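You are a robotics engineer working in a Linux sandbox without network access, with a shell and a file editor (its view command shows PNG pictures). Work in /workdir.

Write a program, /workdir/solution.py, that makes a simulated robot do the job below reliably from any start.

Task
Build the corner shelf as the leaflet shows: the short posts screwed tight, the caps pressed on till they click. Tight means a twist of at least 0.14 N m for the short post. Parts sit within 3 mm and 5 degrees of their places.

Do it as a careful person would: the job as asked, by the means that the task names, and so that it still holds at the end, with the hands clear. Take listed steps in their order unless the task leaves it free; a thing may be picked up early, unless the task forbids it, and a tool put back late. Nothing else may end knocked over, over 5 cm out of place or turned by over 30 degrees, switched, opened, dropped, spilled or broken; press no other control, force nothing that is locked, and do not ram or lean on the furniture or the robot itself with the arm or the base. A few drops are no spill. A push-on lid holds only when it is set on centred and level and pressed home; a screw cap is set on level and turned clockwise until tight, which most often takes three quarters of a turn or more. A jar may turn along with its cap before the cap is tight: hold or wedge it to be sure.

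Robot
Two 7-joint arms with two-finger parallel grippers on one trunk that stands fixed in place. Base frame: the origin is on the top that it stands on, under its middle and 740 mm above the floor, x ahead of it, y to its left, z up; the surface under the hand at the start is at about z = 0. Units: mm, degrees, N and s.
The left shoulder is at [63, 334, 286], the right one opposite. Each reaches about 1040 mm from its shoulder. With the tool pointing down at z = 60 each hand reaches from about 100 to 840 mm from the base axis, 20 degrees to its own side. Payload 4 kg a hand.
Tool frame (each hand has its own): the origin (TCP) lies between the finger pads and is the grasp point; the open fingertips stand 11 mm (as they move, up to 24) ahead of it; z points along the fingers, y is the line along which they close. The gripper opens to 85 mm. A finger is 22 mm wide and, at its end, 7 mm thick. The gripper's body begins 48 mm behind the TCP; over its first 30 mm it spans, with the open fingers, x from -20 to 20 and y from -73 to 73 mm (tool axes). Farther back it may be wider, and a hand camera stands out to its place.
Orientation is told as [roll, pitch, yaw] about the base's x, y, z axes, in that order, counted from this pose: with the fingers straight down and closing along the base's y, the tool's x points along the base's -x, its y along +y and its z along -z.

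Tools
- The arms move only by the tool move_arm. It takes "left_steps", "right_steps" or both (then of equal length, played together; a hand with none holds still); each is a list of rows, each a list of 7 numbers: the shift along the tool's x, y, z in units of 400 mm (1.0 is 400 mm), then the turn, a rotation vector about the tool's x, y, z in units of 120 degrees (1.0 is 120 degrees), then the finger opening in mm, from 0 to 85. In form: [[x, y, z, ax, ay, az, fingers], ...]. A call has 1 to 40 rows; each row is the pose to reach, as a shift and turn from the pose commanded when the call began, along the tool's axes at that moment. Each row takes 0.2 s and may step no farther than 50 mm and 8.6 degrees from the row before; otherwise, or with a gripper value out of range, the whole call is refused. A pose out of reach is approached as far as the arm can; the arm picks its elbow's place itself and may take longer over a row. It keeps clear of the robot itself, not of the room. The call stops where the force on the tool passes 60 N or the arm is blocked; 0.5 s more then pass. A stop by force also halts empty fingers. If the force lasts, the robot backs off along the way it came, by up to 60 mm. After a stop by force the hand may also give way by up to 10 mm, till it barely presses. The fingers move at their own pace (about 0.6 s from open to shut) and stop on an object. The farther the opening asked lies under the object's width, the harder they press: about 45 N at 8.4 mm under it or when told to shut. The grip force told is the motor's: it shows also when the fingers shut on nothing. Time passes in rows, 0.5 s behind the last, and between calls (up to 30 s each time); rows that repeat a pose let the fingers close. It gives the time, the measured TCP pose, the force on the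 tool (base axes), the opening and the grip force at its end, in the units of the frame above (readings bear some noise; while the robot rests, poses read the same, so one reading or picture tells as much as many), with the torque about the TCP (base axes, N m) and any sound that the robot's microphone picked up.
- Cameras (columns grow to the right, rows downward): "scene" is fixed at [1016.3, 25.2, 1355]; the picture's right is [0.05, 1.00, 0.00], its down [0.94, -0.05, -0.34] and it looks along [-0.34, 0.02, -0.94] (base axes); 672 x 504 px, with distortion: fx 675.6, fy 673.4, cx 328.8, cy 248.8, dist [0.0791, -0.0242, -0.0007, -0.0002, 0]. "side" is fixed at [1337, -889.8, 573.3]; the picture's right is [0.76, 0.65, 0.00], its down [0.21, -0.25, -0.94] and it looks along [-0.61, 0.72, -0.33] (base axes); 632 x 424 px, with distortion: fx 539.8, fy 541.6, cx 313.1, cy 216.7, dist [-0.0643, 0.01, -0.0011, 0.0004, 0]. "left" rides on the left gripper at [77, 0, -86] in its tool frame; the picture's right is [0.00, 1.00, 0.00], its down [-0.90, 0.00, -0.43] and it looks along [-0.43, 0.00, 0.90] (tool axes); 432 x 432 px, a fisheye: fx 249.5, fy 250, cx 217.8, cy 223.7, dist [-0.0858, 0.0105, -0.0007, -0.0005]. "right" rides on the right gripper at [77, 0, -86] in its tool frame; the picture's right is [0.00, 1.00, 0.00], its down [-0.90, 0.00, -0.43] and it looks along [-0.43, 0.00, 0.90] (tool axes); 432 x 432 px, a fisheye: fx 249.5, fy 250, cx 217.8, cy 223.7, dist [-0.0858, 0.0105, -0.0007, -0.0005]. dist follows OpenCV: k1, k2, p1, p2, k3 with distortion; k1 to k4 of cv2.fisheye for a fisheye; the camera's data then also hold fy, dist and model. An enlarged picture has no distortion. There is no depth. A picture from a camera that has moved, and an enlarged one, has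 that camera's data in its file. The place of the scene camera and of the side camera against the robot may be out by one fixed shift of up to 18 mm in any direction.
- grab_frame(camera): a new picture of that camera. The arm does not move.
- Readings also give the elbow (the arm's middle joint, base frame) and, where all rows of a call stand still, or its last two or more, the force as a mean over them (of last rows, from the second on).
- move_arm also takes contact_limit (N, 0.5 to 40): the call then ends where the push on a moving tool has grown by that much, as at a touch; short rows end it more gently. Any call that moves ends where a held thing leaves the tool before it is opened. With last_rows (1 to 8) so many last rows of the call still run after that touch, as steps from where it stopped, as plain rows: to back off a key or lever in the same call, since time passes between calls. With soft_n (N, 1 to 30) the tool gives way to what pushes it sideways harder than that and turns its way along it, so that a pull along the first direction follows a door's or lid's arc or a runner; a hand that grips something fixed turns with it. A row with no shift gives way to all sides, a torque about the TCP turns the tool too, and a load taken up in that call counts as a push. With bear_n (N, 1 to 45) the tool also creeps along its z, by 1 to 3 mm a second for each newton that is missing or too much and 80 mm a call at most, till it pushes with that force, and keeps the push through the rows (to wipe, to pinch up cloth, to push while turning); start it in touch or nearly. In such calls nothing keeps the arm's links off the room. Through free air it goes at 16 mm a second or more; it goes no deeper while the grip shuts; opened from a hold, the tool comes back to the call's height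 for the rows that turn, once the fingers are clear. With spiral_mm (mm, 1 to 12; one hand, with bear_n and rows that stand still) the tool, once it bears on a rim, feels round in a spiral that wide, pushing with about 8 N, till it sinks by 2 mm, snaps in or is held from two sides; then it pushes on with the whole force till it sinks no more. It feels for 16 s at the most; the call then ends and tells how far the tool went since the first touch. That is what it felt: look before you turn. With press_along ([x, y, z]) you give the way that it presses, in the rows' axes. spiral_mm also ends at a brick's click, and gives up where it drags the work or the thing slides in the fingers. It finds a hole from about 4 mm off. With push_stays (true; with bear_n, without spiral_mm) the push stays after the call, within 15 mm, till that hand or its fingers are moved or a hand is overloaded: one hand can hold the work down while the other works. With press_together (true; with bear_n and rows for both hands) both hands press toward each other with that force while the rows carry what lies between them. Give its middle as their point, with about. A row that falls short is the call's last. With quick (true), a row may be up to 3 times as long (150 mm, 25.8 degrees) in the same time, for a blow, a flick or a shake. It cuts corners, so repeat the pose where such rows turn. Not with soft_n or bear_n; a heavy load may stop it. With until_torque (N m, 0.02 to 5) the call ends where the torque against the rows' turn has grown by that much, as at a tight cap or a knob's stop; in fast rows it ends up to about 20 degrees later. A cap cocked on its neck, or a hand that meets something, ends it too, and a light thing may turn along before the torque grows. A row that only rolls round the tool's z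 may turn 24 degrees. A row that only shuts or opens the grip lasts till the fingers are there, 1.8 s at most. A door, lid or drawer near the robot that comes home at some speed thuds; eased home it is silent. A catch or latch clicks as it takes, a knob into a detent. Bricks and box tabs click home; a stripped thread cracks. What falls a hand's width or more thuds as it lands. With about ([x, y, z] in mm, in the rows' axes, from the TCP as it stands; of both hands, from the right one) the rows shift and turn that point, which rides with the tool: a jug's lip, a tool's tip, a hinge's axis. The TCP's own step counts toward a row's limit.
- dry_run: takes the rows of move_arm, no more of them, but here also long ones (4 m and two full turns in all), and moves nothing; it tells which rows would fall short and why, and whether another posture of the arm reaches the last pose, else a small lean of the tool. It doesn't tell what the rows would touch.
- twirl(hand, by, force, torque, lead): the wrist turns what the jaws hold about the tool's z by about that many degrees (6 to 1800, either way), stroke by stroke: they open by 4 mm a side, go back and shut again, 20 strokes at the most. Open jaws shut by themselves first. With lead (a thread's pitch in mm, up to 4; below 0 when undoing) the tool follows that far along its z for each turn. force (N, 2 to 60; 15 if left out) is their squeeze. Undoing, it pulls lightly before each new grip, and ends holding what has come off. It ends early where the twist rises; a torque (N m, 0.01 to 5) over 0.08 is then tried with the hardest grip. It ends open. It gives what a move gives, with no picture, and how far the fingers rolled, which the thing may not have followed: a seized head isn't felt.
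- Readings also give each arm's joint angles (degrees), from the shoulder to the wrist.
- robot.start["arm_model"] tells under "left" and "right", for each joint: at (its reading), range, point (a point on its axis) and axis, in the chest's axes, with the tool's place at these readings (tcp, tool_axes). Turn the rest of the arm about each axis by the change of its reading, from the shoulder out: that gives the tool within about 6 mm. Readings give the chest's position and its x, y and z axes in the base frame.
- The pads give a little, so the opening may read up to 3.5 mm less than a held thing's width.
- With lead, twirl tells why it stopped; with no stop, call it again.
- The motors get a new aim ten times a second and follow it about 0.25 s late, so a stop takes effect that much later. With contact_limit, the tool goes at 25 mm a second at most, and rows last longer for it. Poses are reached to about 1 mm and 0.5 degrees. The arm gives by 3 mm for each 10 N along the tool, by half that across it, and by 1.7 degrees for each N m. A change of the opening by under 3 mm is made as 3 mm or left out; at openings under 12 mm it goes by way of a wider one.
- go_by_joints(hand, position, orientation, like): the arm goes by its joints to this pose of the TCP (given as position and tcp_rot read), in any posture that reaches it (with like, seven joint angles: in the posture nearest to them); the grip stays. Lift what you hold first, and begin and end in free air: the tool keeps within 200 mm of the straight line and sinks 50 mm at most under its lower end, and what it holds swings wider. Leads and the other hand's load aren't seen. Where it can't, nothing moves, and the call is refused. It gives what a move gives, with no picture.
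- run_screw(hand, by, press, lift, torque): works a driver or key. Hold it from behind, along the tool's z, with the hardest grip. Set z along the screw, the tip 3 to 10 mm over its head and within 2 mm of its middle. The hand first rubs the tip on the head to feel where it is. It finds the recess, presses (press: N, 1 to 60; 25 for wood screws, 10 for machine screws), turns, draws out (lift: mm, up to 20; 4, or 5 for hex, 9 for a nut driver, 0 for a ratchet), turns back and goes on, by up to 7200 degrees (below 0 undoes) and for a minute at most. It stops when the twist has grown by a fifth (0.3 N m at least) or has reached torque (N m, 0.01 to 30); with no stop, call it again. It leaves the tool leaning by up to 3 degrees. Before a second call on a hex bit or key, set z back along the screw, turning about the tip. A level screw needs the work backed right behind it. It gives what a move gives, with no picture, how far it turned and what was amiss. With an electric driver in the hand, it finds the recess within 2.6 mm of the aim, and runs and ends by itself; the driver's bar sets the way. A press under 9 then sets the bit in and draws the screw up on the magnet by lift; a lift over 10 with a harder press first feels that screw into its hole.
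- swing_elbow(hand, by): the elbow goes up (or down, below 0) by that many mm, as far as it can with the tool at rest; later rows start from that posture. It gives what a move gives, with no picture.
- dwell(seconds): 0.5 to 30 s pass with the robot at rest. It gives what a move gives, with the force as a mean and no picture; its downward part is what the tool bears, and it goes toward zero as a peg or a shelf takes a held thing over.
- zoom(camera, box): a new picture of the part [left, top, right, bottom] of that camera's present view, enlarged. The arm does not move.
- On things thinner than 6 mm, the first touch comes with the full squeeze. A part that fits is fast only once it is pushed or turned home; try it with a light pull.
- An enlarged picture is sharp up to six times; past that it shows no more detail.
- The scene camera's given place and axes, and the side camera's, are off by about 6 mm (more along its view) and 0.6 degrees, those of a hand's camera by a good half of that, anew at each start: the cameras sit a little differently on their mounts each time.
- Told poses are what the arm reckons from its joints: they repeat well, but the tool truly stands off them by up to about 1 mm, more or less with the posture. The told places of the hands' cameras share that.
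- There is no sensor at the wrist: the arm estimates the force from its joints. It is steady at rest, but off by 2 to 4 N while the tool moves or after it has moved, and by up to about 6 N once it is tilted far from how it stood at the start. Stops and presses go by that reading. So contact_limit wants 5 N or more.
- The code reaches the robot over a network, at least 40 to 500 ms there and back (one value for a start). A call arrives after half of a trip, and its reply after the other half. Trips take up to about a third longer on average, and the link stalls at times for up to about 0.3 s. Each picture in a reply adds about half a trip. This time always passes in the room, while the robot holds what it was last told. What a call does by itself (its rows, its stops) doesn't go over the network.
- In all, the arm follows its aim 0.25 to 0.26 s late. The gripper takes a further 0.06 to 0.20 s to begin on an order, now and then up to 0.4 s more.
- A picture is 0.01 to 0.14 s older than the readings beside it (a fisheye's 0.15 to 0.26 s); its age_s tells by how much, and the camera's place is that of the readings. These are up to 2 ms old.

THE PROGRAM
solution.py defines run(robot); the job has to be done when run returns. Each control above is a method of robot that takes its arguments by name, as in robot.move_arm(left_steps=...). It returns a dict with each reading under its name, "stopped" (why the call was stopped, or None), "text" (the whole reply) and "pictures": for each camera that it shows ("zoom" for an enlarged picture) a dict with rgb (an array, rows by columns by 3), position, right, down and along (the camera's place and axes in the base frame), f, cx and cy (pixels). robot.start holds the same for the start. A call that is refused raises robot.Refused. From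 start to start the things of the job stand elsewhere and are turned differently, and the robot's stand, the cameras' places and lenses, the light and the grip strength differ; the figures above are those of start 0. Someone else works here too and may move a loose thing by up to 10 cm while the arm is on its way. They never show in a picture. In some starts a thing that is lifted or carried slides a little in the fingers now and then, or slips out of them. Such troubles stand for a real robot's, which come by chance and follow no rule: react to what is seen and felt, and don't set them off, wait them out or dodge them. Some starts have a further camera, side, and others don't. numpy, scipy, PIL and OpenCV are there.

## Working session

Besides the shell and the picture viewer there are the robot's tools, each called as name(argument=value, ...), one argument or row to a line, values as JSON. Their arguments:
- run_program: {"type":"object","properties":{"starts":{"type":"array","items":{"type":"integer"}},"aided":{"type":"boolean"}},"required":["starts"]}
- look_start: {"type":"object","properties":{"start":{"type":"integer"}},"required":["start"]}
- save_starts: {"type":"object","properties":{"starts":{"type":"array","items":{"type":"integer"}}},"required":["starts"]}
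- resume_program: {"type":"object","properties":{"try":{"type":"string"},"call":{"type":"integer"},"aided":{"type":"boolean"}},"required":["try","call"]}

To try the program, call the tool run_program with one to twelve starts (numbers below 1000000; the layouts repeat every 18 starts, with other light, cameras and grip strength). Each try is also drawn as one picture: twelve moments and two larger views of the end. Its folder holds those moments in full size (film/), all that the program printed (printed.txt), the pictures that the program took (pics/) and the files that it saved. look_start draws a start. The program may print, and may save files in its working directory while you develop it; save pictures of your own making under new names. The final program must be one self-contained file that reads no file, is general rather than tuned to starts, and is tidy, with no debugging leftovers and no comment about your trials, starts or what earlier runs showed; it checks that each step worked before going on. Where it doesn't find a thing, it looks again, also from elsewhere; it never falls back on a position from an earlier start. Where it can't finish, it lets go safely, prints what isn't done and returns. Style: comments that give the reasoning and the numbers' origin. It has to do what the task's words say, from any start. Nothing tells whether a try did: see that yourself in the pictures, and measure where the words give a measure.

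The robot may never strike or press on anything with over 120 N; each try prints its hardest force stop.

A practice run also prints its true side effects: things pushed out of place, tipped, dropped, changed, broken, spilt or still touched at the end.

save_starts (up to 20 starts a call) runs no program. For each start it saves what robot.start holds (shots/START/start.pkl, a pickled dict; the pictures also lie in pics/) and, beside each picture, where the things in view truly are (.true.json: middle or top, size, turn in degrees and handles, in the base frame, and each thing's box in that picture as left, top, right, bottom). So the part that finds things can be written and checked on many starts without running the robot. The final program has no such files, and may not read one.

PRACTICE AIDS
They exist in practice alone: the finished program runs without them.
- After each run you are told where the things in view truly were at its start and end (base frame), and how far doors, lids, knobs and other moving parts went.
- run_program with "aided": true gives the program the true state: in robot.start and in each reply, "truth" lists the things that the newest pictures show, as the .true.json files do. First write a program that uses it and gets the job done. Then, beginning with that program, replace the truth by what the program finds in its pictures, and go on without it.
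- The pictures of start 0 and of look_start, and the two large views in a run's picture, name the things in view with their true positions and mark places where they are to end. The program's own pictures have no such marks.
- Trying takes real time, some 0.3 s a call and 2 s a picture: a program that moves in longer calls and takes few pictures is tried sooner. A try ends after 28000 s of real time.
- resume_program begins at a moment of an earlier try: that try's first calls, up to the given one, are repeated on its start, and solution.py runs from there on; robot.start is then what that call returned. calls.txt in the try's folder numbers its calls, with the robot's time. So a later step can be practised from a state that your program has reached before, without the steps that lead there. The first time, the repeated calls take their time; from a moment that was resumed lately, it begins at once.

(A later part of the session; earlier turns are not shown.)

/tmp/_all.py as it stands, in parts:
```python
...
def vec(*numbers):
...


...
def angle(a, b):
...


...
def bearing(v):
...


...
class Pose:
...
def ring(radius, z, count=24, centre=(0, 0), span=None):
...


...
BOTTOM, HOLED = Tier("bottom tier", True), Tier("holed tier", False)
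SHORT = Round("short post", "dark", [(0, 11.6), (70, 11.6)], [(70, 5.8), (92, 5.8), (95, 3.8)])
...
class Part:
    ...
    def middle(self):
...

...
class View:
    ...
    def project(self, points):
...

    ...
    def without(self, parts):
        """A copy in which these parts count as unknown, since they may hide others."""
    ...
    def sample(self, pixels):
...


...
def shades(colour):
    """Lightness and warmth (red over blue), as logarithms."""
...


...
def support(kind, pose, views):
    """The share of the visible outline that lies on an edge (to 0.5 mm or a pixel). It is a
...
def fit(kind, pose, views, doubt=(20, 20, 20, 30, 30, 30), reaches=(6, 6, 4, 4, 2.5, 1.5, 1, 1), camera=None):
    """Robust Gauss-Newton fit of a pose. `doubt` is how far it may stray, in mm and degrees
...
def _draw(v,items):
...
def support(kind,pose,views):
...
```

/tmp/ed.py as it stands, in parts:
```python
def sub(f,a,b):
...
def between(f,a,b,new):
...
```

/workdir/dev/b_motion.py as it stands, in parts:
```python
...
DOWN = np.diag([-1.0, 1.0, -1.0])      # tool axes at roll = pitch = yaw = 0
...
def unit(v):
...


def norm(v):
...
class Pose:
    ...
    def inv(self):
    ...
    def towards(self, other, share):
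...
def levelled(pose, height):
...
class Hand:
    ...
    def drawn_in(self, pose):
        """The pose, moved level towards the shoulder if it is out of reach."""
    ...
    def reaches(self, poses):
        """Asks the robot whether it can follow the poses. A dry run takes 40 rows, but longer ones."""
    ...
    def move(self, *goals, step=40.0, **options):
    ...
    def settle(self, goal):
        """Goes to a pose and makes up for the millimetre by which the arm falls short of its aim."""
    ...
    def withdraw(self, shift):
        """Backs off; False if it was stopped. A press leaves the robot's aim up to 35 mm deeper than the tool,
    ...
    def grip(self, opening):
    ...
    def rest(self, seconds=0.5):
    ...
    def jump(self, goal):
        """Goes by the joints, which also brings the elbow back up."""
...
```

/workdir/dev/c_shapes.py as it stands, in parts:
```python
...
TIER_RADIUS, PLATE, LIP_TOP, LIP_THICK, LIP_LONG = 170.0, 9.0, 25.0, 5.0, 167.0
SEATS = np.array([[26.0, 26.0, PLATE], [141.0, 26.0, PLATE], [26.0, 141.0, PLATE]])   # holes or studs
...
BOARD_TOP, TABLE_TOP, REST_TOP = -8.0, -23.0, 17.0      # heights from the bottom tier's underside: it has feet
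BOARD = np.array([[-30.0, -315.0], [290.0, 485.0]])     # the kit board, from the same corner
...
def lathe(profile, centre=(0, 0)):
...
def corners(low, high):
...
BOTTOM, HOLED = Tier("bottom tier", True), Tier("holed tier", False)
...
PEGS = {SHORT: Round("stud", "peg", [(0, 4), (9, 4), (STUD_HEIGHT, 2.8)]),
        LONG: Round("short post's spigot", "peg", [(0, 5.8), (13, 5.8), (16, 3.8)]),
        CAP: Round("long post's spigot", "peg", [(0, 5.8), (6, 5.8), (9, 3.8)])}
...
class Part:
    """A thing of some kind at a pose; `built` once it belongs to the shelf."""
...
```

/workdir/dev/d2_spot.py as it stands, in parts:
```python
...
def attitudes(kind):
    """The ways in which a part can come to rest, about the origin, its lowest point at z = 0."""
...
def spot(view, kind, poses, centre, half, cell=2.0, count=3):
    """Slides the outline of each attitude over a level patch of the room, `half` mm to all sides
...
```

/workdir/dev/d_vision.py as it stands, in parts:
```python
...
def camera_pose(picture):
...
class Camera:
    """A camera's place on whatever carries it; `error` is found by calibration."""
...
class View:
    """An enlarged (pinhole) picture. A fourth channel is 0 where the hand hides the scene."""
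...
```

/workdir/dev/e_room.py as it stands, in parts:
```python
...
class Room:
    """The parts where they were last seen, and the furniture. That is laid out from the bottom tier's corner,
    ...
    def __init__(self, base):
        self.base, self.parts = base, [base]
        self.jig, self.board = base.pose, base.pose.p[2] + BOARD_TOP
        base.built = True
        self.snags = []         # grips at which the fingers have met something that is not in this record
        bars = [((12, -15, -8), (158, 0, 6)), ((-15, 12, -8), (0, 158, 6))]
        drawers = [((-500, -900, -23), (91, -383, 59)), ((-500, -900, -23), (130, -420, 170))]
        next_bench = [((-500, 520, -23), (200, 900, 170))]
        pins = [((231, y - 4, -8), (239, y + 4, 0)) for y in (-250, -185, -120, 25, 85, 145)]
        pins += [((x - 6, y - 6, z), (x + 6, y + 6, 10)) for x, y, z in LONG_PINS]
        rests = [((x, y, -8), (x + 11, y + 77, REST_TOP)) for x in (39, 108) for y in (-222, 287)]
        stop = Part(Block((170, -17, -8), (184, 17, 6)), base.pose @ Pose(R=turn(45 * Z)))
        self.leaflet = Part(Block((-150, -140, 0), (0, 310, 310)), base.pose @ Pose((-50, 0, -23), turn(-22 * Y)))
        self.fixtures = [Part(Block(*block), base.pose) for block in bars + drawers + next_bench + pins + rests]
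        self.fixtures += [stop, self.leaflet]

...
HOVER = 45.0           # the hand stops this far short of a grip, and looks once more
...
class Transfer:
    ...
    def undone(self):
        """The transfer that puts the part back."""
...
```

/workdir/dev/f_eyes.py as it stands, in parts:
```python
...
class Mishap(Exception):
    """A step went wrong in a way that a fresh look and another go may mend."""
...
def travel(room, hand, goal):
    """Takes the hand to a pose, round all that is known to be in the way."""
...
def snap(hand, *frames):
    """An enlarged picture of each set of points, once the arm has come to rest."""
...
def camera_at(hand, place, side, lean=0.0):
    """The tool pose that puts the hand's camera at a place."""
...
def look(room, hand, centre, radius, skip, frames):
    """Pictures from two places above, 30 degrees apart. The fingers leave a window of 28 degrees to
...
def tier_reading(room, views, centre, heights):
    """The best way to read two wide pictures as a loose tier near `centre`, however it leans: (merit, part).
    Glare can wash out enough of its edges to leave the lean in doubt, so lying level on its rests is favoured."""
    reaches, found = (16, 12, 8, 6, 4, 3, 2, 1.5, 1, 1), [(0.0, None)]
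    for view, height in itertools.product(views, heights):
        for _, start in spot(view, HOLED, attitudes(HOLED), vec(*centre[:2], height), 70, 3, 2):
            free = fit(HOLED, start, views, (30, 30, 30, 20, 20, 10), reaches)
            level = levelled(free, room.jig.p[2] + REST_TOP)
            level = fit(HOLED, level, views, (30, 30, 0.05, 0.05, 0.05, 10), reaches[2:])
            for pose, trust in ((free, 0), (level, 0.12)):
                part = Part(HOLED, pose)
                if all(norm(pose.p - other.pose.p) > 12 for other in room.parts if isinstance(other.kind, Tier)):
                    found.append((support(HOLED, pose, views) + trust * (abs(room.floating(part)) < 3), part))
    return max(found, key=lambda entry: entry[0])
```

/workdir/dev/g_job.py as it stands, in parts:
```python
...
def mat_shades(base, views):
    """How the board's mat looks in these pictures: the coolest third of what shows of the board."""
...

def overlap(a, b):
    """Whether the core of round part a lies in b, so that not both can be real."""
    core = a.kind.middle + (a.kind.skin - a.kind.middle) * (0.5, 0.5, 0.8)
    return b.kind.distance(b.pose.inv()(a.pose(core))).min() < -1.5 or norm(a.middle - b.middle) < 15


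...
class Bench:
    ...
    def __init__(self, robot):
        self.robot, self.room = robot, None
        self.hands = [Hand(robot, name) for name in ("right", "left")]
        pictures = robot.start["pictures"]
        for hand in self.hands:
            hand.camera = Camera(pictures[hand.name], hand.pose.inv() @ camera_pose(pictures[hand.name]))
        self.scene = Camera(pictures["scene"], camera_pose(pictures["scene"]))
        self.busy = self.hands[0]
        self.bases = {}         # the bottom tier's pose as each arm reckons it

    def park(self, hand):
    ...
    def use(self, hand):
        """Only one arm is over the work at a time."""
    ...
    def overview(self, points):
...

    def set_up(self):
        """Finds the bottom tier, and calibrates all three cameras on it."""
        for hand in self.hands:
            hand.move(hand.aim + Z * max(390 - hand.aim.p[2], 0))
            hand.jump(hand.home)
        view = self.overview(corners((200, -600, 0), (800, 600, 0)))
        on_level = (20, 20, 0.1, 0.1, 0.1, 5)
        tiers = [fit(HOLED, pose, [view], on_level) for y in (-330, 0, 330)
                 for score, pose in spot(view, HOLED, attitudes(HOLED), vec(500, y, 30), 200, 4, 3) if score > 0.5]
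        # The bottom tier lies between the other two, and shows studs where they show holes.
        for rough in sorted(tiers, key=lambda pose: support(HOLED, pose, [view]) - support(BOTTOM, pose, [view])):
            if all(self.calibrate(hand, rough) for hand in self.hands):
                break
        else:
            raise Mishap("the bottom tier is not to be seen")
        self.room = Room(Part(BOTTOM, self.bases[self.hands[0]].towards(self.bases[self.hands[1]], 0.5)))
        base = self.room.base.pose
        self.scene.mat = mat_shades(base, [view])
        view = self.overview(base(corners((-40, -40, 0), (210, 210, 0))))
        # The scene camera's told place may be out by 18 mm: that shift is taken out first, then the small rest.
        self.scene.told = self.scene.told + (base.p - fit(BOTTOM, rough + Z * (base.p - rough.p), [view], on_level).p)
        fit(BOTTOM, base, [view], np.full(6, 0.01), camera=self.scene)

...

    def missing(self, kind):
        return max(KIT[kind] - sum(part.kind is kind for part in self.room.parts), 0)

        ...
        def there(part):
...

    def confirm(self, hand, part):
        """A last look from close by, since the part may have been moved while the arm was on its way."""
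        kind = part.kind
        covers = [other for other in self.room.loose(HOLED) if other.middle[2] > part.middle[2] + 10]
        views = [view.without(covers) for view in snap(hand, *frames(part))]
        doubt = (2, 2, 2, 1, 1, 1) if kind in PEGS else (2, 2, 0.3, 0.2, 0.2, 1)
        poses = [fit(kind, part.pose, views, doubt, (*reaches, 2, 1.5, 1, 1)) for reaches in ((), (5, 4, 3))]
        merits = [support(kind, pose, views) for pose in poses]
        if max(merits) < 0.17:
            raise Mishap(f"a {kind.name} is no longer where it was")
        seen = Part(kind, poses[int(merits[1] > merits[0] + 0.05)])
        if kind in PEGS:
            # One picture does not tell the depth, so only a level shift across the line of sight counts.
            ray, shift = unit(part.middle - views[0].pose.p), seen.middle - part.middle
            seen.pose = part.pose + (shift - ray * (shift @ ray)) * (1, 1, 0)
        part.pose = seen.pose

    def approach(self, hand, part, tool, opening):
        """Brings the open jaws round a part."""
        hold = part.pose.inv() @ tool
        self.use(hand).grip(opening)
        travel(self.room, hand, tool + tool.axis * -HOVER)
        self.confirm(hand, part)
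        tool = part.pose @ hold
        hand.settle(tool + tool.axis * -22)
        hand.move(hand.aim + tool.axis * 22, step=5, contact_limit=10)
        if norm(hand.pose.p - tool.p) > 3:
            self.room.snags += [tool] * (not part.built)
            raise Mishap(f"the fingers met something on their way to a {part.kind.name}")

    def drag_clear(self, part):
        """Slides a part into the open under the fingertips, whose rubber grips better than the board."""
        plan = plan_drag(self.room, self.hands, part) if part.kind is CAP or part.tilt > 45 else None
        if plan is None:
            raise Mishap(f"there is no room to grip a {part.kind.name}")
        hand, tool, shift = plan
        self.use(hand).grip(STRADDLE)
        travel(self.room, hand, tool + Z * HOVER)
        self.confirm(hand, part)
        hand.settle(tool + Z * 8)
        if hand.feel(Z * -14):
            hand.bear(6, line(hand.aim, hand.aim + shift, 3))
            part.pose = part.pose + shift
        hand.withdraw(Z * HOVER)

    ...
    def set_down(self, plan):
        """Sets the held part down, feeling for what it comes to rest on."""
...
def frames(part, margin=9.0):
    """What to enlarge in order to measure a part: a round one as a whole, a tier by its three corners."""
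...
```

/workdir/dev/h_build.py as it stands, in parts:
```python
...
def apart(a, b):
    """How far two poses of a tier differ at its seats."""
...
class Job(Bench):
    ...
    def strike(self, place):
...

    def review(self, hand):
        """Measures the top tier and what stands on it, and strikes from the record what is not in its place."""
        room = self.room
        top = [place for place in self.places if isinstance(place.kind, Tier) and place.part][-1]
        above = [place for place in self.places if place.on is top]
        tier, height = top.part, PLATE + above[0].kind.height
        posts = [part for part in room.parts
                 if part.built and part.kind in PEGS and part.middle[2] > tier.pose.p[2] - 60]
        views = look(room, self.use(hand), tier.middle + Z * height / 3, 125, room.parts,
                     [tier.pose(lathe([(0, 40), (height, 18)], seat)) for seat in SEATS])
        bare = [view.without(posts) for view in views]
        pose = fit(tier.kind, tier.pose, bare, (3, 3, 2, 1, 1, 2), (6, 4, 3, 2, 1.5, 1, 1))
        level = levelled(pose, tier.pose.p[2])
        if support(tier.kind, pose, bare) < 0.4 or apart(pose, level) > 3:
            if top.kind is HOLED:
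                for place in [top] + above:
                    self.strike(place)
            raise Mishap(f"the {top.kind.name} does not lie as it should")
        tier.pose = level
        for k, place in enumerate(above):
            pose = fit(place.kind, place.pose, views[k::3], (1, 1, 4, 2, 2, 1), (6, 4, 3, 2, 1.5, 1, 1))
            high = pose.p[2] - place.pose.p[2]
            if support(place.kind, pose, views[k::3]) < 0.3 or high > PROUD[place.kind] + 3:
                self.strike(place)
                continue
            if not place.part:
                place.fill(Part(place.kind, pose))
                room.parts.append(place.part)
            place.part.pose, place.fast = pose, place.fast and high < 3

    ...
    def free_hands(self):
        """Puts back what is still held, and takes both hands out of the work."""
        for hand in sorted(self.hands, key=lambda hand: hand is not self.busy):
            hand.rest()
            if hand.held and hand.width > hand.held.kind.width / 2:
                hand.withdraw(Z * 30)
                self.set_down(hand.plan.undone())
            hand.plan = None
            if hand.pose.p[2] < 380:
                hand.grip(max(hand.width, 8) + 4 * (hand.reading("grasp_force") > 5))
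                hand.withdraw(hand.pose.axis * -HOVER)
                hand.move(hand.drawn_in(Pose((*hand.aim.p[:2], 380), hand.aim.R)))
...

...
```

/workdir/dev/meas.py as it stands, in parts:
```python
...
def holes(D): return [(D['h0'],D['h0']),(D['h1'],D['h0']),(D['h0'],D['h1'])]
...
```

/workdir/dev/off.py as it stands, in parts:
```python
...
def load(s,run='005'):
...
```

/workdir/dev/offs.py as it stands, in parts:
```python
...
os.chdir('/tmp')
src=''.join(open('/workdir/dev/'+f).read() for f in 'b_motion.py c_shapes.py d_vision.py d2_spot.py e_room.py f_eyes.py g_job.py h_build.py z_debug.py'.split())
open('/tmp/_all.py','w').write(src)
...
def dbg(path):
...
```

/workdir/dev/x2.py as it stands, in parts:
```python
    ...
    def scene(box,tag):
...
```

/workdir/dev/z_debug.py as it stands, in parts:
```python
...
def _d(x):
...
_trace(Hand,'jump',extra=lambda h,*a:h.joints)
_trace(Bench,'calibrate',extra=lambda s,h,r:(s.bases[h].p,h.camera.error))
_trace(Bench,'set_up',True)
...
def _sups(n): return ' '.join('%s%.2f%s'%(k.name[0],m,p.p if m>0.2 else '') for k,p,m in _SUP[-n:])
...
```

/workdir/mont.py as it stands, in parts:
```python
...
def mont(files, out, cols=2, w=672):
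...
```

View /tmp/m.png

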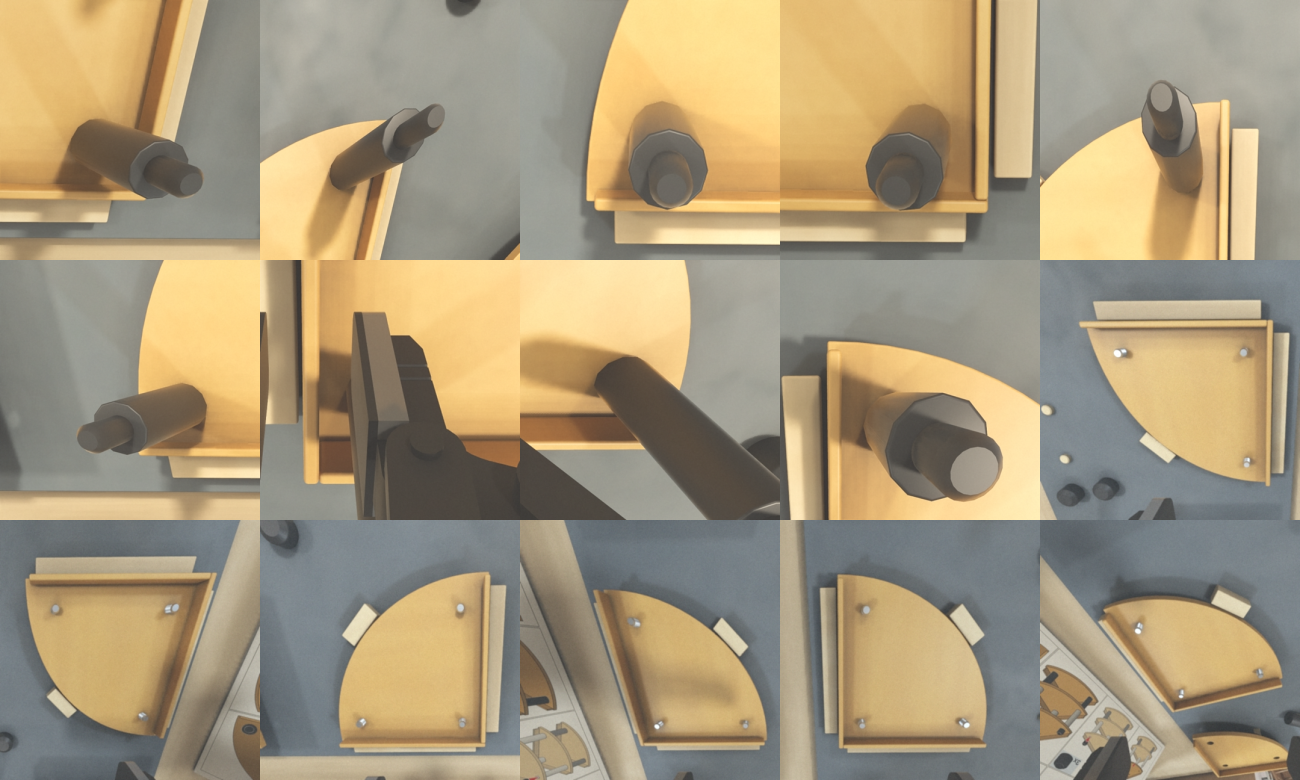

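```bash
cd /workdir && cat runs/026_start104/pics/045_zoom.json | head -c 600; echo; cat > /tmp/t5.py <<'E'
exec(open('/workdir/dev/offs.py').read())
for f in sorted(glob.glob('/workdir/runs/02[56]_*/dbg/001_set_up.pkl')):
    path=f[len('/workdir/runs/'):-4]
    V,parts=dbg(path); B=parts[0].pose; V=V[-13:-1]
    out=[]
    for vs in (V[:6],V[6:]):
        mat=vs[0].camera.mat
        def col(P):
            c=np.vstack([v.sample(v.project(B(P))[None])[0] for v in vs]); c=c[c[:,3]>0.999]
            s=shades(c)-mat
            return np.percentile(s[:,1],[10,50,90])
        t=np.arange(30,140,5.)
        plate=np.array([(x,y,9) for x in range(40,100,10) for y in range(40,100,10)],float)
        lip=np.vstack([np.c_[t,0*t+2.5,0*t+25],np.c_[0*t+2.5,t,0*t+25]])
        rim=ring(167,9,20,span=90)[2:-2]
        bar=np.vstack([np.c_[t,0*t-13,0*t+6],np.c_[0*t-13,t,0*t+6]])
        out.append(' '.join('%s %.2f %.2f %.2f'%(n,*col(P)) for n,P in (('plate',plate),('lip',lip),('rim',rim),('bar',bar))))
    print(path[9:12],' || '.join(out))
E
python3 /tmp/t5.py
```

```text
{"position": [371.2, -14.3, 300.1], "right": [-1.0, 0.0017, 0.0046], "down": [0.0036, 0.9023, 0.4311], "along": [-0.0035, 0.4311, -0.9023], "f": 427.8, "cx": 361.0, "cy": 325.7, "age_s": 0.18}
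0/d plate 0.61 0.68 0.72 lip 0.60 0.67 0.71 rim 0.62 0.68 0.71 bar 0.33 0.40 0.60 || plate 0.55 0.66 0.70 lip 0.51 0.64 0.70 rim 0.59 0.68 0.71 bar 0.33 0.37 0.65
12/ plate 0.59 0.67 0.70 lip 0.56 0.66 0.71 rim 0.53 0.64 0.69 bar 0.33 0.37 0.50 || plate 0.56 0.62 0.67 lip 0.53 0.64 0.68 rim 0.52 0.63 0.68 bar 0.32 0.37 0.59
13/ plate 0.58 0.67 0.70 lip 0.58 0.66 0.70 rim 0.54 0.65 0.70 bar 0.31 0.38 0.57 || plate 0.52 0.62 0.67 lip 0.51 0.61 0.69 rim 0.50 0.63 0.67 bar 0.31 0.35 0.62
14/ plate 0.50 0.60 0.66 lip 0.52 0.61 0.66 rim 0.45 0.56 0.63 bar 0.29 0.34 0.39 || plate 0.49 0.57 0.62 lip 0.50 0.57 0.66 rim 0.43 0.55 0.63 bar 0.30 0.33 0.58
15/ plate 0.25 0.34 0.43 lip 0.29 0.39 0.46 rim 0.22 0.32 0.41 bar 0.09 0.19 0.37 || plate 0.57 0.63 0.68 lip 0.52 0.62 0.70 rim 0.56 0.65 0.69 bar 0.32 0.36 0.61
16/ plate 0.59 0.67 0.70 lip 0.58 0.66 0.70 rim 0.54 0.65 0.69 bar 0.32 0.38 0.60 || plate 0.55 0.62 0.68 lip 0.50 0.62 0.69 rim 0.53 0.64 0.68 bar 0.32 0.36 0.68
17/ plate 0.60 0.68 0.71 lip 0.59 0.66 0.69 rim 0.53 0.65 0.69 bar 0.33 0.37 0.67 || plate 0.59 0.64 0.70 lip 0.53 0.63 0.69 rim 0.52 0.65 0.68 bar 0.33 0.36 0.71
3/d plate 0.59 0.66 0.70 lip 0.58 0.66 0.70 rim 0.54 0.64 0.68 bar 0.32 0.38 0.48 || plate 0.58 0.63 0.68 lip 0.54 0.63 0.68 rim 0.54 0.64 0.67 bar 0.32 0.37 0.55
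6/d plate 0.62 0.71 0.74 lip 0.58 0.65 0.72 rim 0.56 0.67 0.71 bar 0.32 0.35 0.53 || plate 0.61 0.70 0.73 lip 0.55 0.65 0.70 rim 0.48 0.67 0.70 bar 0.31 0.39 0.68
9/d plate 0.59 0.69 0.71 lip 0.60 0.66 0.71 rim 0.60 0.67 0.71 bar 0.33 0.42 0.67 || plate 0.52 0.65 0.70 lip 0.45 0.63 0.69 rim 0.58 0.68 0.70 bar 0.33 0.38 0.68
100 plate 0.60 0.67 0.73 lip 0.59 0.67 0.71 rim 0.52 0.64 0.70 bar 0.32 0.38 0.63 || plate 0.55 0.62 0.67 lip 0.53 0.65 0.70 rim 0.52 0.63 0.69 bar 0.32 0.38 0.64
101 plate 0.43 0.55 0.64 lip 0.45 0.56 0.64 rim 0.34 0.51 0.60 bar 0.26 0.32 0.57 || plate 0.44 0.49 0.62 lip 0.43 0.51 0.65 rim 0.36 0.47 0.61 bar 0.29 0.32 0.67
102 plate 0.60 0.68 0.72 lip 0.59 0.68 0.71 rim 0.53 0.64 0.69 bar 0.34 0.37 0.50 || plate 0.60 0.66 0.70 lip 0.56 0.65 0.70 rim 0.53 0.66 0.70 bar 0.33 0.36 0.50
103 plate 0.61 0.67 0.70 lip 0.59 0.66 0.70 rim 0.58 0.65 0.69 bar 0.32 0.37 0.47 || plate 0.59 0.64 0.69 lip 0.55 0.63 0.69 rim 0.57 0.65 0.68 bar 0.33 0.35 0.52
105 plate 0.61 0.67 0.71 lip 0.58 0.67 0.70 rim 0.54 0.66 0.70 bar 0.33 0.38 0.60 || plate 0.60 0.64 0.69 lip 0.56 0.63 0.69 rim 0.53 0.66 0.68 bar 0.33 0.38 0.67
106 plate 0.61 0.67 0.71 lip 0.57 0.67 0.70 rim 0.59 0.66 0.69 bar 0.34 0.39 0.45 || plate 0.61 0.65 0.69 lip 0.55 0.62 0.69 rim 0.58 0.66 0.69 bar 0.33 0.37 0.50
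107 plate 0.42 0.57 0.66 lip 0.48 0.59 0.68 rim 0.41 0.55 0.65 bar 0.21 0.39 0.44 || plate 0.54 0.61 0.66 lip 0.48 0.60 0.67 rim 0.54 0.63 0.67 bar 0.31 0.35 0.46
108 plate 0.61 0.68 0.70 lip 0.61 0.67 0.71 rim 0.58 0.66 0.71 bar 0.33 0.40 0.68 || plate 0.55 0.64 0.69 lip 0.50 0.63 0.70 rim 0.57 0.66 0.70 bar 0.33 0.37 0.71
109 plate 0.59 0.67 0.71 lip 0.57 0.66 0.70 rim 0.54 0.65 0.69 bar 0.32 0.37 0.45 || plate 0.58 0.64 0.69 lip 0.55 0.64 0.70 rim 0.53 0.64 0.67 bar 0.33 0.35 0.65
110 plate 0.58 0.66 0.70 lip 0.58 0.66 0.71 rim 0.59 0.66 0.70 bar 0.32 0.41 0.65 || plate 0.50 0.62 0.67 lip 0.45 0.61 0.69 rim 0.55 0.64 0.68 bar 0.31 0.36 0.68
111 plate 0.56 0.68 0.70 lip 0.57 0.66 0.71 rim 0.56 0.67 0.70 bar 0.31 0.40 0.68 || plate 0.50 0.62 0.68 lip 0.49 0.60 0.69 rim 0.52 0.65 0.68 bar 0.32 0.36 0.70
```

```bash
cd /workdir && cat > /tmp/t6.py <<'E'
exec(open('/workdir/dev/offs.py').read())
import sys; sys.path.insert(0,'/workdir'); from mont import mont
for n in ('028','031'):
    V,parts=dbg('026_start101/dbg/'+n); V=V[-6:]; B=parts[0].pose
    posts=[p for p in parts if p.kind is SHORT and p.middle[2]>60]
    bare=[v.without(posts) for v in V]
    print(n,B.p,bearing(B.R[:,0]))
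    for d in itertools.product((0,-4,4),(0,-4,-8)):
        p=fit(BOTTOM,B+vec(*d,0),bare,(3,3,2,1,1,2),(6,4,3,2,1.5,1,1))
        print(d,p.p,'%.1f tilt %.1f'%(bearing(p.R[:,0]),angle(p.axis,Z)),'%.2f'%support(BOTTOM,p,bare),[round(support(BOTTOM,p,[v]),2) for v in bare])
    if n=='028':
        good=fit(BOTTOM,Pose((366,-20,22.8)),bare,(1,1,1,0.5,0.5,1),(2,1.5,1,1)); print('good',good.p,support(BOTTOM,good,bare),[round(support(BOTTOM,good,[v]),2) for v in bare])
        mont([_draw(v,[(BOTTOM,B)]) for v in bare]+[_draw(v,[(BOTTOM,good)]) for v in bare],'/tmp/m.png',6,280)
E
python3 /tmp/t6.py
```

```text
028 [365.  -15.5  22.8] -0.6298003068907196
(0, 0) [365.1 -15.3  21.8] -0.7 tilt 0.3 0.55 [0.72, 0.69, 0.39, 0.67, 0.38, 0.54]
(0, -4) [365.4 -19.6  22.4] -0.5 tilt 0.1 0.77 [0.72, 0.59, 0.9, 0.68, 0.9, 0.92]
(0, -8) [365.4 -19.6  22.4] -0.5 tilt 0.1 0.75 [0.73, 0.56, 0.86, 0.68, 0.82, 0.92]
(-4, 0) [365.  -15.4  21.7] -0.7 tilt 0.2 0.53 [0.76, 0.71, 0.38, 0.64, 0.32, 0.51]
(-4, -4) [365.4 -19.6  22.4] -0.5 tilt 0.2 0.77 [0.71, 0.59, 0.86, 0.68, 0.9, 0.92]
(-4, -8) [365.4 -19.6  22.4] -0.5 tilt 0.2 0.75 [0.73, 0.57, 0.81, 0.7, 0.88, 0.9]
(4, 0) [370.  -15.4  22.3] -0.5 tilt 0.5 0.38 [0.69, 0.44, 0.28, 0.58, 0.23, 0.25]
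(4, -4) [369.7 -20.1  22.1] -0.4 tilt 0.3 0.49 [0.72, 0.43, 0.53, 0.56, 0.36, 0.43]
(4, -8) [369.1 -20.3  21.2] -0.6 tilt 0.4 0.44 [0.64, 0.46, 0.6, 0.64, 0.12, 0.55]
good [365.4 -19.6  22.4] 0.7485273204515082 [0.68, 0.62, 0.84, 0.6, 0.87, 0.94]
031 [365.  -15.5  22.8] -0.6298003068907196
(0, 0) [364.9 -16.8  20.7] -0.0 tilt 1.1 0.58 [0.8, 0.73, 0.32, 0.38, 0.67, 0.83]
(0, -4) [365.2 -19.4  22. ] -0.4 tilt 0.4 0.81 [0.83, 0.78, 0.89, 0.87, 0.63, 0.9]
(0, -8) [365.2 -19.4  22. ] -0.4 tilt 0.4 0.82 [0.83, 0.84, 0.9, 0.84, 0.64, 0.9]
(-4, 0) [364.9 -16.8  20.7] -0.0 tilt 1.0 0.54 [0.69, 0.72, 0.29, 0.32, 0.66, 0.82]
(-4, -4) [365.2 -19.4  21.9] -0.4 tilt 0.4 0.83 [0.87, 0.81, 0.89, 0.93, 0.63, 0.91]
(-4, -8) [365.2 -19.4  22. ] -0.5 tilt 0.4 0.83 [0.83, 0.83, 0.85, 0.88, 0.74, 0.85]
(4, 0) [369.2 -15.1  22.2] -0.5 tilt 0.1 0.34 [0.62, 0.28, 0.31, 0.51, 0.29, 0.19]
(4, -4) [365.7 -18.8  21.3] -1.6 tilt 0.4 0.41 [0.34, 0.66, 0.28, 0.36, 0.44, 0.51]
(4, -8) [365.3 -19.4  22.9] -2.5 tilt 0.2 0.37 [0.14, 0.51, 0.67, 0.23, 0.36, 0.67]
```

View /tmp/m.png

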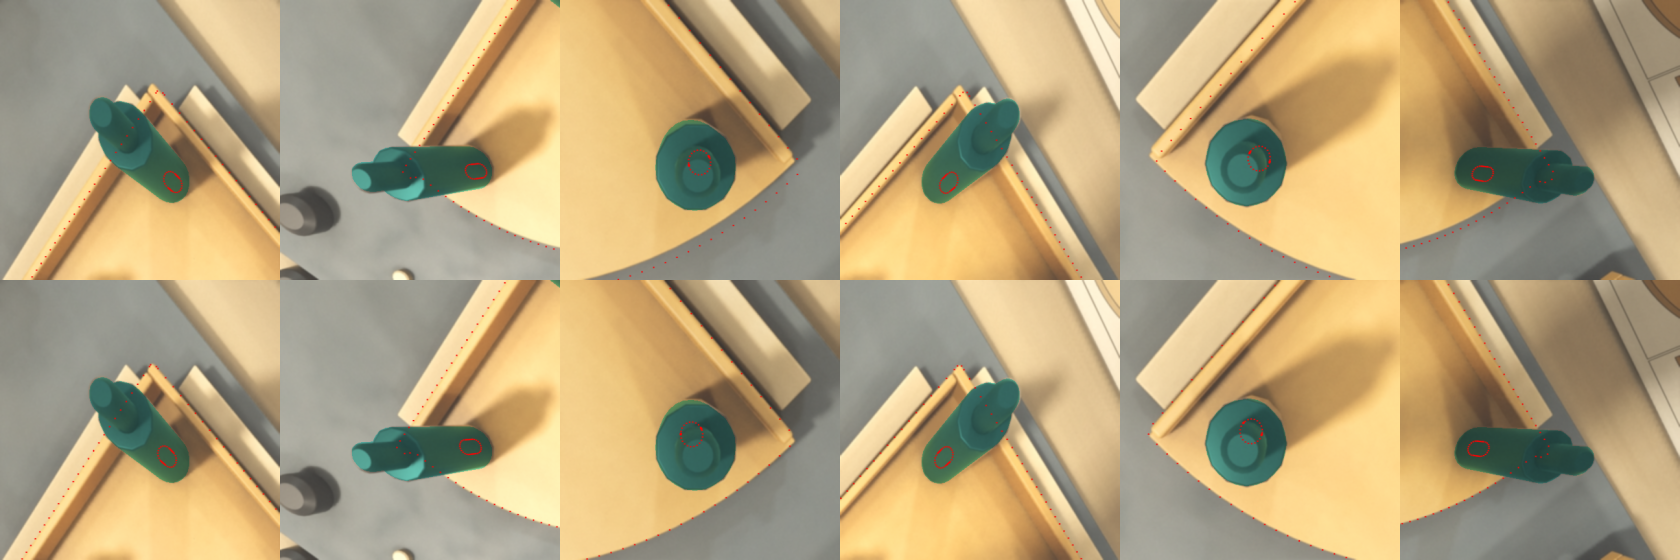

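```bash
cd /workdir/dev && cat > /tmp/e3.py <<'E'
exec(open('/tmp/ed.py').read())
f='d_vision.py'
s=open(f).read()
s+='''

def fit_tier(kind, pose, views, doubt, step, reaches=(6, 4, 3, 2, 1.5, 1, 1), camera=None):
    """Along a tier's straight sides a fit may settle on a lip's inner edge or on a bar of the jig.
    So it is begun from nine places `step` mm apart, and the one that suits the pictures best is kept."""
    found, error = [], camera and camera.error
    for x, y in itertools.product((0, -step, step), repeat=2):
        seen = fit(kind, pose @ Pose((x, y, 0)), views, doubt, reaches, camera)
        found.append((support(kind, seen, views), seen, camera and camera.error))
        if camera:
            camera.error = error
    _, pose, error = max(found, key=lambda entry: entry[0])
    if camera:
        camera.error = error
    return pose
'''
open(f,'w').write(s)

f='g_job.py'
between(f,'    def set_up(self):','    def missing(self','''    def first_looks(self):
        """Pictures of the top in front of the robot: the scene camera's, and if need be each hand's."""
        area = corners((250, -280, 0), (700, 280, 0))
        yield self.overview(area)
        for hand in self.hands:
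            travel(None, self.use(hand), camera_at(hand, vec(450, 0, 430), 90 * hand.side))
            yield snap(hand, area)[0]

    def set_up(self):
        """Finds the bottom tier, which lies in front of the robot between the other two,
        and calibrates all three cameras on it."""
        for hand in self.hands:
            hand.move(hand.aim + Z * max(390 - hand.aim.p[2], 0))
            hand.jump(hand.home)
        for view in self.first_looks():
            rough = sight_bottom(view, vec(470, 0, -TABLE_TOP), 150)
            bases = list(itertools.takewhile(bool, (self.calibrate(hand, rough) for hand in self.hands)))
            if len(bases) == 2:
                break
        else:
            raise Mishap("the bottom tier is not to be seen")
        base = bases[0].towards(bases[1], 0.5)
        self.scene.mat = mat_shades(base, [self.overview(base(corners((*BOARD[0], 0), (*BOARD[1], 0))))])
        view = self.overview(base(corners((-40, -40, 0), (210, 210, 0))))
        # The scene camera's told place may be out by 18 mm: that shift is taken out first, then the small rest.
        seen = sight_bottom(view, base(BOTTOM.middle * (1, 1, 0)), 60)
        self.scene.told = self.scene.told + (base.p - seen.p)
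        fit(BOTTOM, base, [view], np.full(6, 0.01), camera=self.scene)
        self.room = Room(Part(BOTTOM, base))

    def calibrate(self, hand, rough):
        """Six pictures from all round tell the tier's place apart from the camera's mounting error. The tier's height
        is known from the top that it stands on, which fixes the scale. Gives its pose, or None if it is not there."""
        middle, views = rough(vec(75, 75, 0)), []
        frame = rough(np.vstack([ring(195, 0, 8, span=90), corners((-20, -20, 0), (0, 190, 30))]))
        for side, lean, offset in ((-90, 0, (-60, -70, 270)), (-90, 0, (90, -30, 240)), (0, 0, (70, -60, 270)),
                                   (90, 0, (90, 40, 240)), (90, 0, (-60, 70, 270)),
                                   (70 * hand.side, 25, (70, 170 * hand.side, 220))):
            travel(None, self.use(hand), hand.drawn_in(camera_at(hand, middle + offset, side, lean)))
            views += snap(hand, frame)
        self.park(hand)
        hand.camera.error = np.zeros(6)
        pose = sight_bottom(views[1], vec(*middle[:2], -TABLE_TOP), 60)
        pose = fit_tier(BOTTOM, pose, views, (20, 20, 0.3, 0.2, 0.2, 5), 7, (10, 8, 6, 4, 3, 2, 1.5, 1, 1), hand.camera)
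        hand.camera.mat = mat_shades(pose, views)
        # It shows studs where the other two show holes.
        return pose if support(BOTTOM, pose, views) > max(0.45, support(HOLED, pose, views)) else None

''')
sub(f,'''        self.bases = {}         # the bottom tier's pose as each arm reckons it
''','')
sub(f,'''def overlap(a, b):''','''def sight_bottom(view, centre, half):
    """The bottom tier's pose from one picture, if it lies level within `half` of `centre`."""
    rough = spot(view, HOLED, attitudes(HOLED), centre, half, 3, 1)[0][1]
    return fit_tier(BOTTOM, rough, [view], (20, 20, 0.1, 0.1, 0.1, 5), 8)


def overlap(a, b):''')
between(f,'    def confirm(self','    def drag_clear','''    def confirm(self, hand, part, tool):
        """A last look from close by, since the part may have been moved while the arm was on its way."""
        kind, room = part.kind, self.room
        covers = [other for other in room.parts if other.middle[2] > part.middle[2] + 10
                  and (other.kind is HOLED and not other.built or other.built and kind is BOTTOM)]
        views = [view.without(covers) for view in snap(hand, *frames(part))]
        if kind in PEGS:
            poses = [fit(kind, part.pose, views, (2, 2, 2, 1, 1, 1), (*wide, 2, 1.5, 1, 1)) for wide in ((), (5, 4, 3))]
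        else:
            poses = [part.pose, fit_tier(kind, part.pose, views, (2, 2, 0.3, 0.2, 0.2, 1), 3)]
        merits = [support(kind, pose, views) for pose in poses]
        if max(merits) < 0.17:
            room.snags.append(tool)
            raise Mishap(f"a {kind.name} is no longer where it was")
        seen = Part(kind, poses[int(merits[1] > merits[0] + 0.05)])
        if kind in PEGS:
            # One picture does not tell the depth, so only a level shift across the line of sight counts.
            ray, shift = unit(part.middle - views[0].pose.p), seen.middle - part.middle
            seen.pose = part.pose + (shift - ray * (shift @ ray)) * (1, 1, 0)
        part.pose = seen.pose

    def approach(self, hand, part, tool, opening):
        """Brings the open jaws round a part."""
        hold = part.pose.inv() @ tool
        self.use(hand).grip(opening)
        travel(self.room, hand, tool + tool.axis * -HOVER)
        self.confirm(hand, part, tool)
        tool = part.pose @ hold
        hand.settle(tool + tool.axis * -22)
        hand.move(hand.aim + tool.axis * 22, step=5, contact_limit=10)
        if norm(hand.pose.p - tool.p) > 3:
            self.room.snags.append(tool)
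            raise Mishap(f"the fingers met something on their way to a {part.kind.name}")

''')
sub(f,'''        self.confirm(hand, part)
        hand.settle(tool + Z * 8)''','''        self.confirm(hand, part, tool)
        hand.settle(tool + Z * 8)''')
sub('e_room.py','''        self.snags = []         # grips at which the fingers have met something that is not in this record''',
'''        self.snags = []         # tool poses that have led to a mishap, so that the next go is made another way''')

f='h_build.py'
between(f,'    def review(self','        for k, place in enumerate(above):','''    def review(self, hand):
        """Measures the top tier and what stands on it, and strikes from the record what is not in its place."""
        room = self.room
        top = [place for place in self.places if isinstance(place.kind, Tier) and place.part][-1]
        above = [place for place in self.places if place.on is top]
        tier, height = top.part, PLATE + above[0].kind.height
        posts = [part for part in room.parts
                 if part.built and part.kind in PEGS and part.middle[2] > tier.pose.p[2] - 60]
        # If the tier looks amiss, the other hand's camera is asked as well.
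        for hand in sorted(self.hands, key=lambda other: other is not hand):
            views = look(room, self.use(hand), tier.middle + Z * height / 3, 125, room.parts,
                         [tier.pose(lathe([(0, 40), (height, 18)], seat)) for seat in SEATS])
            bare = [view.without(posts) for view in views]
            pose = fit_tier(tier.kind, tier.pose, bare, (3, 3, 2, 1, 1, 2), 4)
            level = levelled(pose, tier.pose.p[2])
            if support(tier.kind, pose, bare) > 0.4 and apart(pose, level) < 3:
                break
        else:
            for place in [top] + above if top.kind is HOLED else []:
                self.strike(place)
            raise Mishap(f"the {top.kind.name} does not lie as it should")
        tier.pose = level
''')
sub(f,'''                hand.withdraw(Z * 30)
                self.set_down(hand.plan.undone())
''','''                self.room.snags.append(hand.plan.place)
                hand.withdraw(Z * 30)
                self.set_down(hand.plan.undone())
''')
sub('f_eyes.py','''            level = fit(HOLED, level, views, (30, 30, 0.05, 0.05, 0.05, 10), reaches[2:])
''','''            level = fit(HOLED, level, views, (30, 30, 0.05, 0.05, 0.05, 10), reaches[2:])
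''')
sub('z_debug.py','''extra=lambda s,h,r:(s.bases[h].p,h.camera.error))''','''extra=lambda s,h,r:(h.camera.error,_sups(2)))''')
E
python3 /tmp/e3.py; awk 'length>120{print FILENAME":"FNR": "length}' b_motion.py c_shapes.py d_vision.py d2_spot.py e_room.py f_eyes.py g_job.py h_build.py
cat > /tmp/t7.py <<'E'
exec(open('/workdir/dev/offs.py').read())
import json,time
def pic(p):
    d=json.load(open(p[:-4]+'.json')); d['rgb']=cv2.imread(p)[...,::-1]; return d
def cal(views,cam,middle):
    t=time.time(); cam.error=np.zeros(6)
    pose=sight_bottom(views[1],vec(*middle[:2],23),60); p0=pose.p
    pose=fit_tier(BOTTOM,pose,views,(20,20,0.3,0.2,0.2,5),7,(10,8,6,4,3,2,1.5,1,1),cam)
    return '%s -> %s %.1f err %s B %.2f H %.2f (%.0fs)'%(p0,pose.p,bearing(pose.R[:,0]),cam.error,support(BOTTOM,pose,views),support(HOLED,pose,views),time.time()-t)
d='/workdir/runs/026_start104/pics/'
pics=sorted(glob.glob(d+'*zoom.png'))
S=pic(d+'000_scene.png'); sc=Camera(S,camera_pose(S)); v=View(pic(pics[0]),sc,Pose())
print('scene',_d(sight_bottom(v,vec(470,0,23),150)))
for name,ps in (('right',pics[1:7]),('left',pics[7:13])):
    P=pic(d+'000_%s.png'%name); 
    told=Pose((77,0,-86),DOWN.T@camera_pose(P).R); cam=Camera(P,told)
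    views=[View(pic(p),cam,camera_pose(pic(p))@told.inv(),85) for p in ps]
    print(name,cal(views,cam,vec(433,53,0)))
for f in sorted(glob.glob('/workdir/runs/02[56]_*/dbg/001_set_up.pkl')):
    path=f[len('/workdir/runs/'):-4]
    V,parts=dbg(path); B=parts[0]
    sc=[v for v in V if v.carrier.p[2]==0]
    print(path[9:12],B.pose.p,'scene',sight_bottom(sc[-2],vec(470,0,23),150).p-B.pose.p,sight_bottom(sc[-1],B.pose(BOTTOM.middle*(1,1,0)),60).p-B.pose.p)
    if path[9:12] in('15/','101','107','14/'):
      for vs in (V[-13:-7],V[-7:-1]):
        cam=vs[0].camera; old=cam.error.copy()
        for v in vs: v.camera=cam
        print('    ',cal(vs,cam,B.middle),'old',old)
E
python3 /tmp/t7.py
```

```text
scene P[356.5 -23.5  23. ] lean180 cam1
right [362.6 -15.   23. ] -> [364.5 -19.3  23. ] -0.0 err [-0.9 -2.4 -2.9  0.1 -0.1 -0.3] B 0.71 H 0.49 (2s)
left [356.1 -24.   23. ] -> [362.8 -19.   22.9] -0.0 err [-5.3  2.4  7.  -0.1 -0.3  0.2] B 0.72 H 0.50 (2s)
0/d [364.6 -19.8  22.9] scene [-0.6 -0.7  0.2] [ 0.1 -0.2  0.2]
12/ [315.4 -70.   22.8] scene [-0.  -0.7  0.2] [-0.2 -0.   0.2]
13/ [365.1 -19.9  22.6] scene [-0.5 -0.6  0.4] [ 0.  -0.   0.3]
14/ [364.4 -19.7  22.9] scene [-2.4 -2.3  0.1] [-3.6 -3.2  0.1]
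     [363.8 -23.   23. ] -> [365.  -19.7  22.9] -0.1 err [ 0.6  1.1  3.8 -0.1 -0.   0.1] B 0.67 H 0.45 (2s) old [ 0.6  1.1  3.8 -0.  -0.   0.1]
     [362.2 -19.5  23. ] -> [363.9 -19.8  22.9] -0.1 err [ 1.1  0.1  6.1  0.2 -0.1  0.3] B 0.69 H 0.46 (2s) old [ 1.2  0.1  6.1  0.2 -0.1  0.3]
15/ [364.9 -20.1  22.8] scene [-0.2 -0.7  0.2] [-0.1  0.1  0.2]
     [364.3 -18.2  23. ] -> [364.9 -20.2  22.8] -0.1 err [-1.6 -2.  -1.5 -0.1  0.1  0.1] B 0.63 H 0.41 (2s) old [-1.5 -2.1 -1.5 -0.1  0.1  0.1]
     [371.5 -14.   23. ] -> [365.  -20.   22.8] 0.0 err [ 4.5 -3.2 -6.5  0.2  0.1 -0.4] B 0.73 H 0.52 (2s) old [ 4.4 -3.2 -6.5  0.2  0.2 -0.4]
16/ [365.3 -20.5  22.7] scene [ 0.2 -0.2  0.3] [-0.1  0.   0.2]
17/ [364.9 -20.   22.8] scene [-0.3 -0.3  0.2] [-0.1  0.   0.2]
3/d [365.  -20.   22.9] scene [-0.1 -0.6  0.1] [-0.1  0.1  0.2]
6/d [ 364.2 -120.1   22.9] scene [ 0.2 -1.8  0.1] [ 0.  -0.   0.1]
9/d [364.8 -20.   22.8] scene [-0.8  0.2  0.2] [0.  0.1 0.2]
100 [365.3 -69.6  22.7] scene [-0.3 -0.6  0.3] [-0.2  0.2  0.3]
101 [365.6 -19.9  22.8] scene [ 2.3 -1.8  0.2] [ 0.1 -0.7  0.2]
     [365.5 -16.8  23. ] -> [365.9 -19.3  22.8] -0.1 err [-1.  -1.9  3.9  0.3  0.2  0.3] B 0.68 H 0.46 (2s) old [-1.  -1.9  3.9  0.3  0.2  0.3]
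     [367.1 -21.1  23. ] -> [365.2 -20.6  22.8] 0.1 err [ 2.1  0.9 -1.8 -0.  -0.2  0.1] B 0.67 H 0.45 (2s) old [ 2.1  0.8 -1.8 -0.  -0.2  0.1]
102 [315.7 -69.8  22.8] scene [ 0.1 -0.2  0.2] [-0.1  0.   0.2]
103 [364.5 -19.6  23. ] scene [-0.5 -0.4 -0. ] [-0.  0.  0.]
105 [365.  -20.   22.8] scene [-1.4 -0.4  0.2] [-1.1  0.3  0.2]
106 [364.9 -20.   22.9] scene [-1.  -0.3  0.1] [-0.1  0.   0.1]
107 [364.8 -20.2  22.9] scene [-0.7 -0.5  0.1] [-0.1  0.2  0.2]
     [362.6 -18.8  23. ] -> [364.6 -20.1  23. ] -0.0 err [-1.7  1.  -1.6  0.3 -0.  -0.1] B 0.67 H 0.44 (2s) old [-1.7  1.  -1.6  0.3 -0.  -0.1]
     [367.2 -23.   23. ] -> [365.1 -20.3  22.8] 0.1 err [ 3.2  2.8 -0.4 -0.  -0.4 -0.2] B 0.71 H 0.48 (2s) old [ 3.2  2.8 -0.4 -0.  -0.3 -0.2]
108 [365.  -20.1  22.8] scene [-0.5 -0.6  0.1] [0.  0.  0.2]
109 [364.8 -20.3  22.9] scene [ 0.2 -0.8  0.1] [-0.  -0.   0.2]
110 [364.9 -19.6  22.8] scene [ 0.1 -0.7  0.2] [ 0.  -0.1  0.3]
111 [364.6 -20.6  23. ] scene [-0.  -0.3 -0. ] [-0.   0.   0.1]
```

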